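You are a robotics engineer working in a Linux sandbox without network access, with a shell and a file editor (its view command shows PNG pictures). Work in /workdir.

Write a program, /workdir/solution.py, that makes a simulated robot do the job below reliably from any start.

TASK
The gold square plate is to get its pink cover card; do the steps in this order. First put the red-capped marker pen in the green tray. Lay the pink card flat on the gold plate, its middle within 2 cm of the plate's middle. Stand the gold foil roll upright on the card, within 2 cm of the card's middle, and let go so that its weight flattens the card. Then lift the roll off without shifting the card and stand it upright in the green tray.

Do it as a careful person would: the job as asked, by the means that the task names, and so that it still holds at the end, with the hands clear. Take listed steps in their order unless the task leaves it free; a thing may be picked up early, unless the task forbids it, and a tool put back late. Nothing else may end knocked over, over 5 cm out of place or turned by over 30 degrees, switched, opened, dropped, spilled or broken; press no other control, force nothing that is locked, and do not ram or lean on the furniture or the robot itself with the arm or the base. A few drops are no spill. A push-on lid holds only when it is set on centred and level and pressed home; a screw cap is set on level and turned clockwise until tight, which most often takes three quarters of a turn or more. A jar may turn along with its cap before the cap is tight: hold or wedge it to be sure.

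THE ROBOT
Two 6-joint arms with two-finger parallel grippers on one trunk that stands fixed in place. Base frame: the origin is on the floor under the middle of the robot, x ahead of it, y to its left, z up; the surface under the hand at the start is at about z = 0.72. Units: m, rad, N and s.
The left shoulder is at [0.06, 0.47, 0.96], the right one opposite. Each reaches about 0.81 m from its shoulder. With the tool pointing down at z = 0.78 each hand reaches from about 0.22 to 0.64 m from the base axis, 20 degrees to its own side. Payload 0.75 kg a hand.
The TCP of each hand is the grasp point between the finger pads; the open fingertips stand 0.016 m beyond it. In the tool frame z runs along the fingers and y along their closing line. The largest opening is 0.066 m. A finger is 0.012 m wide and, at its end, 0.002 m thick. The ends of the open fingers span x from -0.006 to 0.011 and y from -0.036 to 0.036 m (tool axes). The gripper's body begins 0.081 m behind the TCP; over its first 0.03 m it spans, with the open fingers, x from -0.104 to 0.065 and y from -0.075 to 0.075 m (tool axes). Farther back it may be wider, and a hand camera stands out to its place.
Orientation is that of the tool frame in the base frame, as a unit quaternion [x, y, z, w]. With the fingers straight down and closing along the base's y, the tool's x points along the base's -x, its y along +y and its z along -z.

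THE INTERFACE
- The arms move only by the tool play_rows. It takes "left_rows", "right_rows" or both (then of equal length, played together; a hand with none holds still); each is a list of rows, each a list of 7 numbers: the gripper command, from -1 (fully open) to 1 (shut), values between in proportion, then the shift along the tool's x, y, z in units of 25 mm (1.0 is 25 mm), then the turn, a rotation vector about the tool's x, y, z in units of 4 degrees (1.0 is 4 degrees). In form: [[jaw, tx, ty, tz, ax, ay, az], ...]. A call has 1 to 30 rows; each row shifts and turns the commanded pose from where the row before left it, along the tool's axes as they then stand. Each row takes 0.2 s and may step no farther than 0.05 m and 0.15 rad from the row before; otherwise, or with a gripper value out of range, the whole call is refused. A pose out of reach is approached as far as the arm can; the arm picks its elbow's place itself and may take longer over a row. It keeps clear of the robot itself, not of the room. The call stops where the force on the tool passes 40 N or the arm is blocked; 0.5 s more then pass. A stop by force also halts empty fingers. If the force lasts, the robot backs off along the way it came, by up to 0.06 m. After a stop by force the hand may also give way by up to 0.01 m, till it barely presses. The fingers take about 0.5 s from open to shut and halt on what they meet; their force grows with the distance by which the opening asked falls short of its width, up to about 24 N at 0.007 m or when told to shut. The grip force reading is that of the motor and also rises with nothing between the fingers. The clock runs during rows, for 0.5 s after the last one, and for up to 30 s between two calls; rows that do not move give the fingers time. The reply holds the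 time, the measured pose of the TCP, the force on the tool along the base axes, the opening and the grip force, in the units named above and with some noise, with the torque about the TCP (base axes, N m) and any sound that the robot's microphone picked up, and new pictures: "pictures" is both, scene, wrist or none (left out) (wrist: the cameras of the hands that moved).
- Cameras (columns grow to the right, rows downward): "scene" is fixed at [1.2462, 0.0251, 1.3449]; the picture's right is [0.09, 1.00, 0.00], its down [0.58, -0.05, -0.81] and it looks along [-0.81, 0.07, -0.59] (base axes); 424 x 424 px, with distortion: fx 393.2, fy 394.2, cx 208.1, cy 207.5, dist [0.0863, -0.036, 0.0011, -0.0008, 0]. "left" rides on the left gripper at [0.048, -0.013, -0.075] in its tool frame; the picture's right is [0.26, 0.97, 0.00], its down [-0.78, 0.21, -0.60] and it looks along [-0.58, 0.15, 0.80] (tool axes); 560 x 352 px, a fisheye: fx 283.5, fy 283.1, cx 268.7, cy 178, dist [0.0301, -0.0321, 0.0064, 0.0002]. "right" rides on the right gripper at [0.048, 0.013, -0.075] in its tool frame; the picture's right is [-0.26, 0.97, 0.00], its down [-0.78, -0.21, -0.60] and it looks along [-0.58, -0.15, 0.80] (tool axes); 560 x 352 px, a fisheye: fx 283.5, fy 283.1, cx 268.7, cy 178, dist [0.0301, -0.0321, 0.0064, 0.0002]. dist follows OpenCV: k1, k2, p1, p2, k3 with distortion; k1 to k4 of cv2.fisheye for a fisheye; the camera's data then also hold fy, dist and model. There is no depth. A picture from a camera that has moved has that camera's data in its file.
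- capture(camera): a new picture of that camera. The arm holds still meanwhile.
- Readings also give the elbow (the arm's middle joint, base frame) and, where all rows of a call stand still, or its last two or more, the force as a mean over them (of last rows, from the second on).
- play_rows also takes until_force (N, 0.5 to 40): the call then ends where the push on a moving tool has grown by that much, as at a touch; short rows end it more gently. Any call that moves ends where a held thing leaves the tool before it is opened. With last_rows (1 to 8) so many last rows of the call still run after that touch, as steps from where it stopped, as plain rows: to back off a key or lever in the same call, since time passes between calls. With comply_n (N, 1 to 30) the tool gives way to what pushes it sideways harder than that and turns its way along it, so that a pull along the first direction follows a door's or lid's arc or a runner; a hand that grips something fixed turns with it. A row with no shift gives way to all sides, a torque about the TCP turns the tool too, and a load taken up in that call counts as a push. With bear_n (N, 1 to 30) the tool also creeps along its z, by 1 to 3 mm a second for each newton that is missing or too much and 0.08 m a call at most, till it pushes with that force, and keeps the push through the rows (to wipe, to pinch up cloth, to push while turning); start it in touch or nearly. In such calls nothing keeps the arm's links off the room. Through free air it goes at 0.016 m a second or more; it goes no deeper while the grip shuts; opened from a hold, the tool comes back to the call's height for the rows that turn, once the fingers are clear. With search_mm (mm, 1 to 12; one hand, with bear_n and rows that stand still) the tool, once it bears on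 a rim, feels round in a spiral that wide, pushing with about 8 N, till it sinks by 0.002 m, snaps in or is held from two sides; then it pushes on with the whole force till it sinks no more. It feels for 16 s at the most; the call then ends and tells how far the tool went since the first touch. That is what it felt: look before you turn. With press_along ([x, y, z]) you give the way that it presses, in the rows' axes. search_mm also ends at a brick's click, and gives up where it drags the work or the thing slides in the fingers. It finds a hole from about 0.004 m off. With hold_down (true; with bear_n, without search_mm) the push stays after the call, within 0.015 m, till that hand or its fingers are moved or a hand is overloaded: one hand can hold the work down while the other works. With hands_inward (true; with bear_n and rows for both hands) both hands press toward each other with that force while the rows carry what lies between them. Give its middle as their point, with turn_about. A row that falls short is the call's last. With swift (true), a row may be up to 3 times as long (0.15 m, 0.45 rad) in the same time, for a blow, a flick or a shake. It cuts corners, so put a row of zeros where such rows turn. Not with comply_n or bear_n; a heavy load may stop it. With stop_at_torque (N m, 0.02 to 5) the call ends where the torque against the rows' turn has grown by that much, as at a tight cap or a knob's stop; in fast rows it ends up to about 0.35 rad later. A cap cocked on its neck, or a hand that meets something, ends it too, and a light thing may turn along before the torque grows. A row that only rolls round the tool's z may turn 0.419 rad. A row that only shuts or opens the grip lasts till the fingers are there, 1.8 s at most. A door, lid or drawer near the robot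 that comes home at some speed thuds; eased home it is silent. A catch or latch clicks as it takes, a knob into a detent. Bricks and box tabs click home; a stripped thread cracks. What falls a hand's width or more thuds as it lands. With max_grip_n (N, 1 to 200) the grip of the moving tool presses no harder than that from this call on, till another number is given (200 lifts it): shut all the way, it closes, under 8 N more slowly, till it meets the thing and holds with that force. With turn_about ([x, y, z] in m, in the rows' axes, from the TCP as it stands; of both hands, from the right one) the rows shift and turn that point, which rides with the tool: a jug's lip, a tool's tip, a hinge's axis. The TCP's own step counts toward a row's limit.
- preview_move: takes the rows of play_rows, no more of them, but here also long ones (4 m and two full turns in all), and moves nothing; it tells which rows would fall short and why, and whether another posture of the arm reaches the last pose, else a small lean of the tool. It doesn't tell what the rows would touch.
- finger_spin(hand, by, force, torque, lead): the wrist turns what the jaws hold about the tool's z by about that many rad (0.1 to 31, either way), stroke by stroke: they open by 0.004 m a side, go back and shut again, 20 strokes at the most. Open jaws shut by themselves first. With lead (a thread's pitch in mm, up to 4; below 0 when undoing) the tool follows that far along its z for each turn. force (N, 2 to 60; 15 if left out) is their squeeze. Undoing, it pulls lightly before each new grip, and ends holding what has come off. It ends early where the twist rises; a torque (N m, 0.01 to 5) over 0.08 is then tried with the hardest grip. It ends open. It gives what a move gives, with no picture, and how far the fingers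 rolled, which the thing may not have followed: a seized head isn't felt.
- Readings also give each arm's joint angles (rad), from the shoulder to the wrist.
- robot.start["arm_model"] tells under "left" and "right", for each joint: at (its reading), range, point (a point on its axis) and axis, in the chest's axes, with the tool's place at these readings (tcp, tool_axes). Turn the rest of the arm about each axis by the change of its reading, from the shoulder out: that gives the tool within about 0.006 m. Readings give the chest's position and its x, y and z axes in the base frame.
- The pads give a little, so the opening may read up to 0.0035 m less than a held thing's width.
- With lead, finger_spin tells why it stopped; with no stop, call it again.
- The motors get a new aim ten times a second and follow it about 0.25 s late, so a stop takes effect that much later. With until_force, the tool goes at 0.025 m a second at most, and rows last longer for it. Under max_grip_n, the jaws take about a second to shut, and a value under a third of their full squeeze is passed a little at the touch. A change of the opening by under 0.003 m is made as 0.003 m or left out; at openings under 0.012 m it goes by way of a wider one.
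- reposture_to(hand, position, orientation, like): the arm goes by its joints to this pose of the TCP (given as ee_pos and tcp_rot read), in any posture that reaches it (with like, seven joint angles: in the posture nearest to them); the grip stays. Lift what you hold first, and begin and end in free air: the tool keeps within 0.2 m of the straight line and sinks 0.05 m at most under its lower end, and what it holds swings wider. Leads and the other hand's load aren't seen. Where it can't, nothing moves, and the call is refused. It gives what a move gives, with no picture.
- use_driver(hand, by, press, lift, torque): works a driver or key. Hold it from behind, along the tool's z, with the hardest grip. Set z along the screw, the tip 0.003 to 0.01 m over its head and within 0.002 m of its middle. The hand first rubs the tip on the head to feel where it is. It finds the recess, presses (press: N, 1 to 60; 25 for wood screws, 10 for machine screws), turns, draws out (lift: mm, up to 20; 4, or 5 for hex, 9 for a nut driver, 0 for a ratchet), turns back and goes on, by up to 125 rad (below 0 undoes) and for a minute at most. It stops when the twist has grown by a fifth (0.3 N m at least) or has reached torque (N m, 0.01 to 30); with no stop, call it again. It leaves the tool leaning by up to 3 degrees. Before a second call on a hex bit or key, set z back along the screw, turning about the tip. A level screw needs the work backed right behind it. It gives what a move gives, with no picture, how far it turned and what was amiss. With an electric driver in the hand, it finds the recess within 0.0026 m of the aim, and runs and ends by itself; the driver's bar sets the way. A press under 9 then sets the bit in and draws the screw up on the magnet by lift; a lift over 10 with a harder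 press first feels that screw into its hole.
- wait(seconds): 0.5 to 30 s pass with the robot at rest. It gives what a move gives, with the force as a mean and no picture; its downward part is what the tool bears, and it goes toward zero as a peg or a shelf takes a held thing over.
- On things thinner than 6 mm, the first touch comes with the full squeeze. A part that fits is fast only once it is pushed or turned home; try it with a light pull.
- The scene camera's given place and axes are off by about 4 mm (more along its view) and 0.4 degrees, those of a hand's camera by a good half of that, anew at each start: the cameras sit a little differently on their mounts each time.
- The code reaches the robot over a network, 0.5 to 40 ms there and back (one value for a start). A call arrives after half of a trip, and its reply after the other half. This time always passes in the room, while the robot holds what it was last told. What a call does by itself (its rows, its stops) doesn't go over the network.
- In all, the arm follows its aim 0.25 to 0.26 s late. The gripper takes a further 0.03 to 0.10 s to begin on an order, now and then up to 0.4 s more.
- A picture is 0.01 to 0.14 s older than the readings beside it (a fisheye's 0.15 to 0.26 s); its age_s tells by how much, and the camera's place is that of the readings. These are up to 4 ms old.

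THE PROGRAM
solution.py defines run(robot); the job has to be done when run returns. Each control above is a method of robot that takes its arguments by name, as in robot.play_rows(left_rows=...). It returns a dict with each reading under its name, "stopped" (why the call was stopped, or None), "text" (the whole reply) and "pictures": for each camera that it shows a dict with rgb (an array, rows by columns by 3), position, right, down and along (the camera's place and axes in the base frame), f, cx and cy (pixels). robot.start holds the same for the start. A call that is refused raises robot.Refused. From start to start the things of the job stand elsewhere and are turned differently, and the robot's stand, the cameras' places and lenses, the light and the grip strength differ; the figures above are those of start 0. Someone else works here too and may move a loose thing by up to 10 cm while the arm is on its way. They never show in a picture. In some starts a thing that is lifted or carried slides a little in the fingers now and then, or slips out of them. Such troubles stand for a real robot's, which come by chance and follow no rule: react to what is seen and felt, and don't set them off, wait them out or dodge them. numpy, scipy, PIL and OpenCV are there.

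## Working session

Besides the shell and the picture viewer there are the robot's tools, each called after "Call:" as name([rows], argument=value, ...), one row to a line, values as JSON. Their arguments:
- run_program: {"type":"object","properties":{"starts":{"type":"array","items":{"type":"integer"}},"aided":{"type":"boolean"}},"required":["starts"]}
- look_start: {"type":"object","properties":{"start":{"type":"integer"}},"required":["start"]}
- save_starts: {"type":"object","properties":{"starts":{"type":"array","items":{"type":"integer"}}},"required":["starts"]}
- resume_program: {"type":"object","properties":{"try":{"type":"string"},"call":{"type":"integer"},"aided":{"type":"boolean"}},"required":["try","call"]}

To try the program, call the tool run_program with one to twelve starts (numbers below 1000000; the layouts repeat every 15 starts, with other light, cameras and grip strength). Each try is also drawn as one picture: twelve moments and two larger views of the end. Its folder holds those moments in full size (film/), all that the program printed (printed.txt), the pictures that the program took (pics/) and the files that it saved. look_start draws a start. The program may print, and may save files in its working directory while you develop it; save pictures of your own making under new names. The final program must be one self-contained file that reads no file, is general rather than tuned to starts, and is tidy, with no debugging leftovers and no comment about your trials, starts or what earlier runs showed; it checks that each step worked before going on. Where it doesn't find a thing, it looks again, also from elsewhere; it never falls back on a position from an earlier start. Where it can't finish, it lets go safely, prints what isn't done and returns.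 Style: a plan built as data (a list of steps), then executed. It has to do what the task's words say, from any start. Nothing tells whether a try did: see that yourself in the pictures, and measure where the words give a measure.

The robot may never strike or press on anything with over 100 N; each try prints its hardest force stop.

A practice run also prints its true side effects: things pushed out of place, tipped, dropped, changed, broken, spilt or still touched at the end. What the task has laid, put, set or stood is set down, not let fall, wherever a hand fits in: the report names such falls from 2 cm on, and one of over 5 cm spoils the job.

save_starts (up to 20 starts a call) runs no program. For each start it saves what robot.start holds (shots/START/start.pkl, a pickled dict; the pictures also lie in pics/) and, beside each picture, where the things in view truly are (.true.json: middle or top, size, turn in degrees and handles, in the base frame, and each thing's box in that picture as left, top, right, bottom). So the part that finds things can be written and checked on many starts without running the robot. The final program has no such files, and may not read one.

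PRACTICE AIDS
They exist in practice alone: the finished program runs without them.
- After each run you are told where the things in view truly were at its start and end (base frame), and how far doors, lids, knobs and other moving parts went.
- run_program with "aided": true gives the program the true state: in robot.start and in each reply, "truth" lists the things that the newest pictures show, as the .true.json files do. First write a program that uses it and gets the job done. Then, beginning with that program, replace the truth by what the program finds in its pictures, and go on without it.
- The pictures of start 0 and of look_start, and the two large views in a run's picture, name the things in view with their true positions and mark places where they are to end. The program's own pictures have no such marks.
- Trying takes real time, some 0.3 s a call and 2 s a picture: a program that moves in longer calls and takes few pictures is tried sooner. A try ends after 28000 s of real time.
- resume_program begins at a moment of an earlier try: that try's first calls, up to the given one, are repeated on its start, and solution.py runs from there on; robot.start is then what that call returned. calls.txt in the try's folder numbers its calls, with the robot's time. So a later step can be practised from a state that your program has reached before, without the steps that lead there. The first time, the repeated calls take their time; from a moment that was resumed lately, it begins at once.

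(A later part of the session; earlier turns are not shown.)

View /workdir/runs/044_start416/film.png

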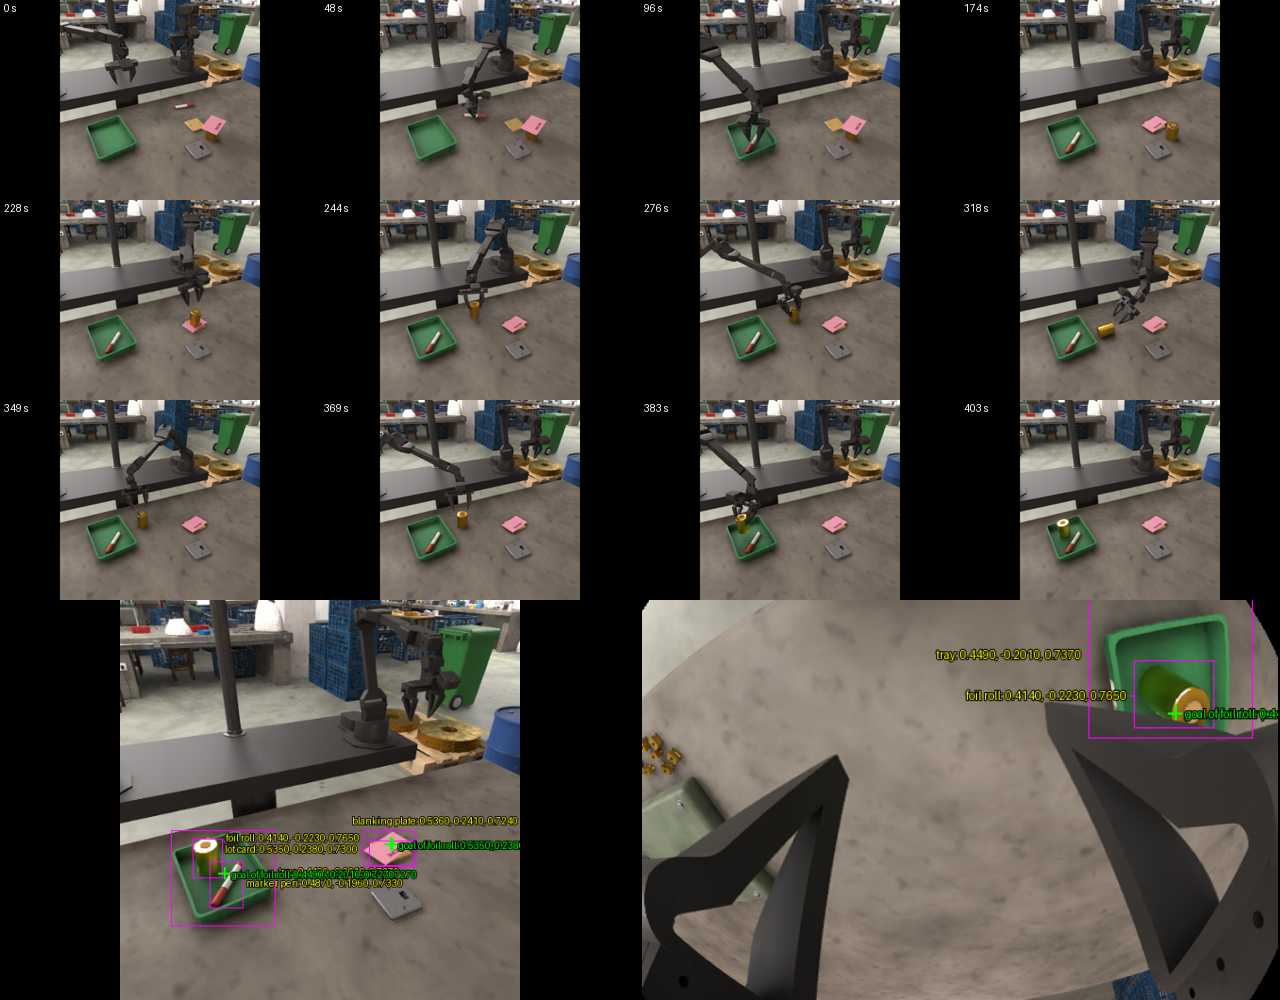

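View /workdir/pics/mid2.png

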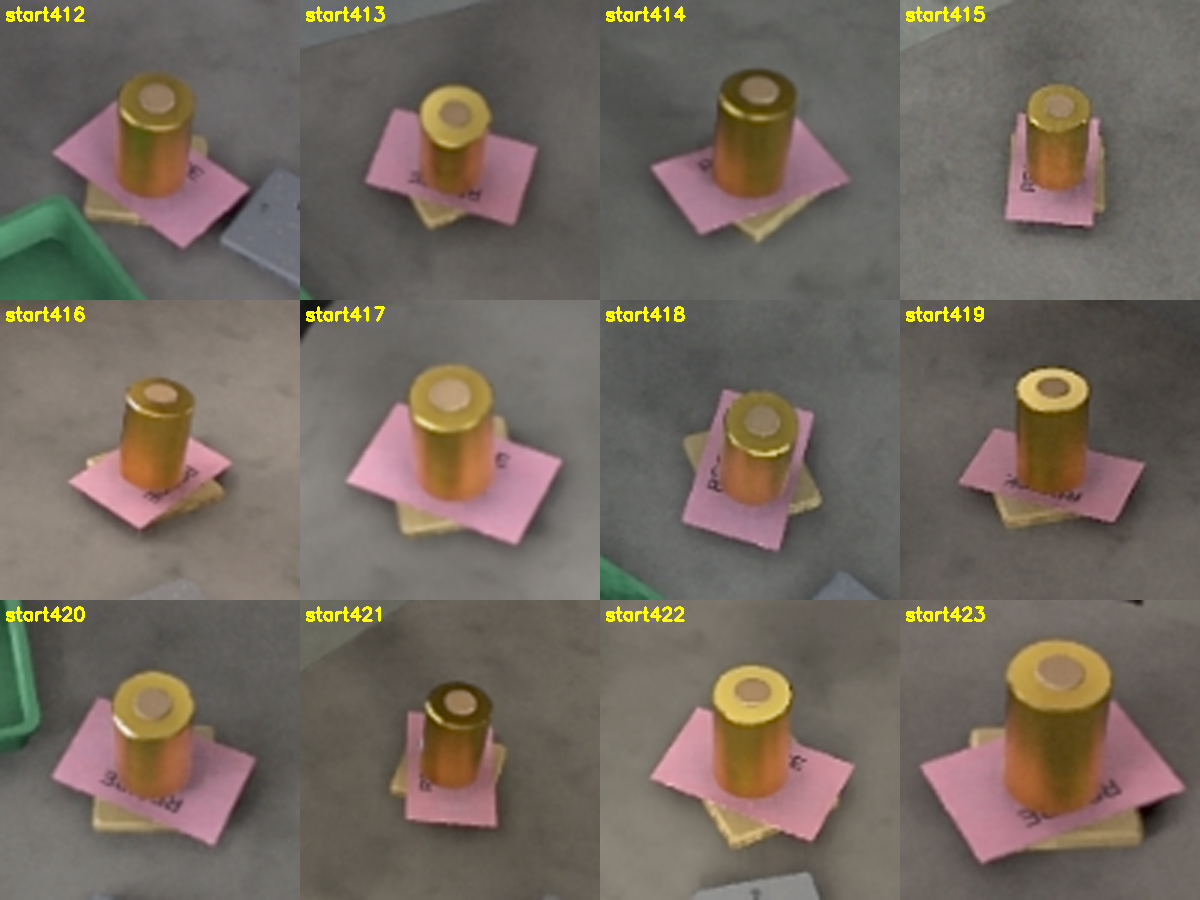

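```bash
cd /workdir && md5sum solution.py runs/043_start400/solution.py runs/044_start423/solution.py; grep -nE "^import|^from|open\(|truth|pickle|imwrite|print\(" solution.py
```

```text
6d8b15c2d5d3071b481e7381391675ad  solution.py
6d8b15c2d5d3071b481e7381391675ad  runs/043_start400/solution.py
6d8b15c2d5d3071b481e7381391675ad  runs/044_start423/solution.py
6:import itertools
7:from collections import namedtuple
8:from functools import partial
10:import cv2
11:import numpy as np
12:from scipy.spatial import ConvexHull, KDTree
13:from scipy.spatial.transform import Rotation
1609:                print(trouble)
1658:                return print('The job is done.')
1660:            print('Next:', step.words)
1663:            print(trouble)
1668:    print('Not done:', '; '.join(step.words for step in PLAN[reached:]))
```

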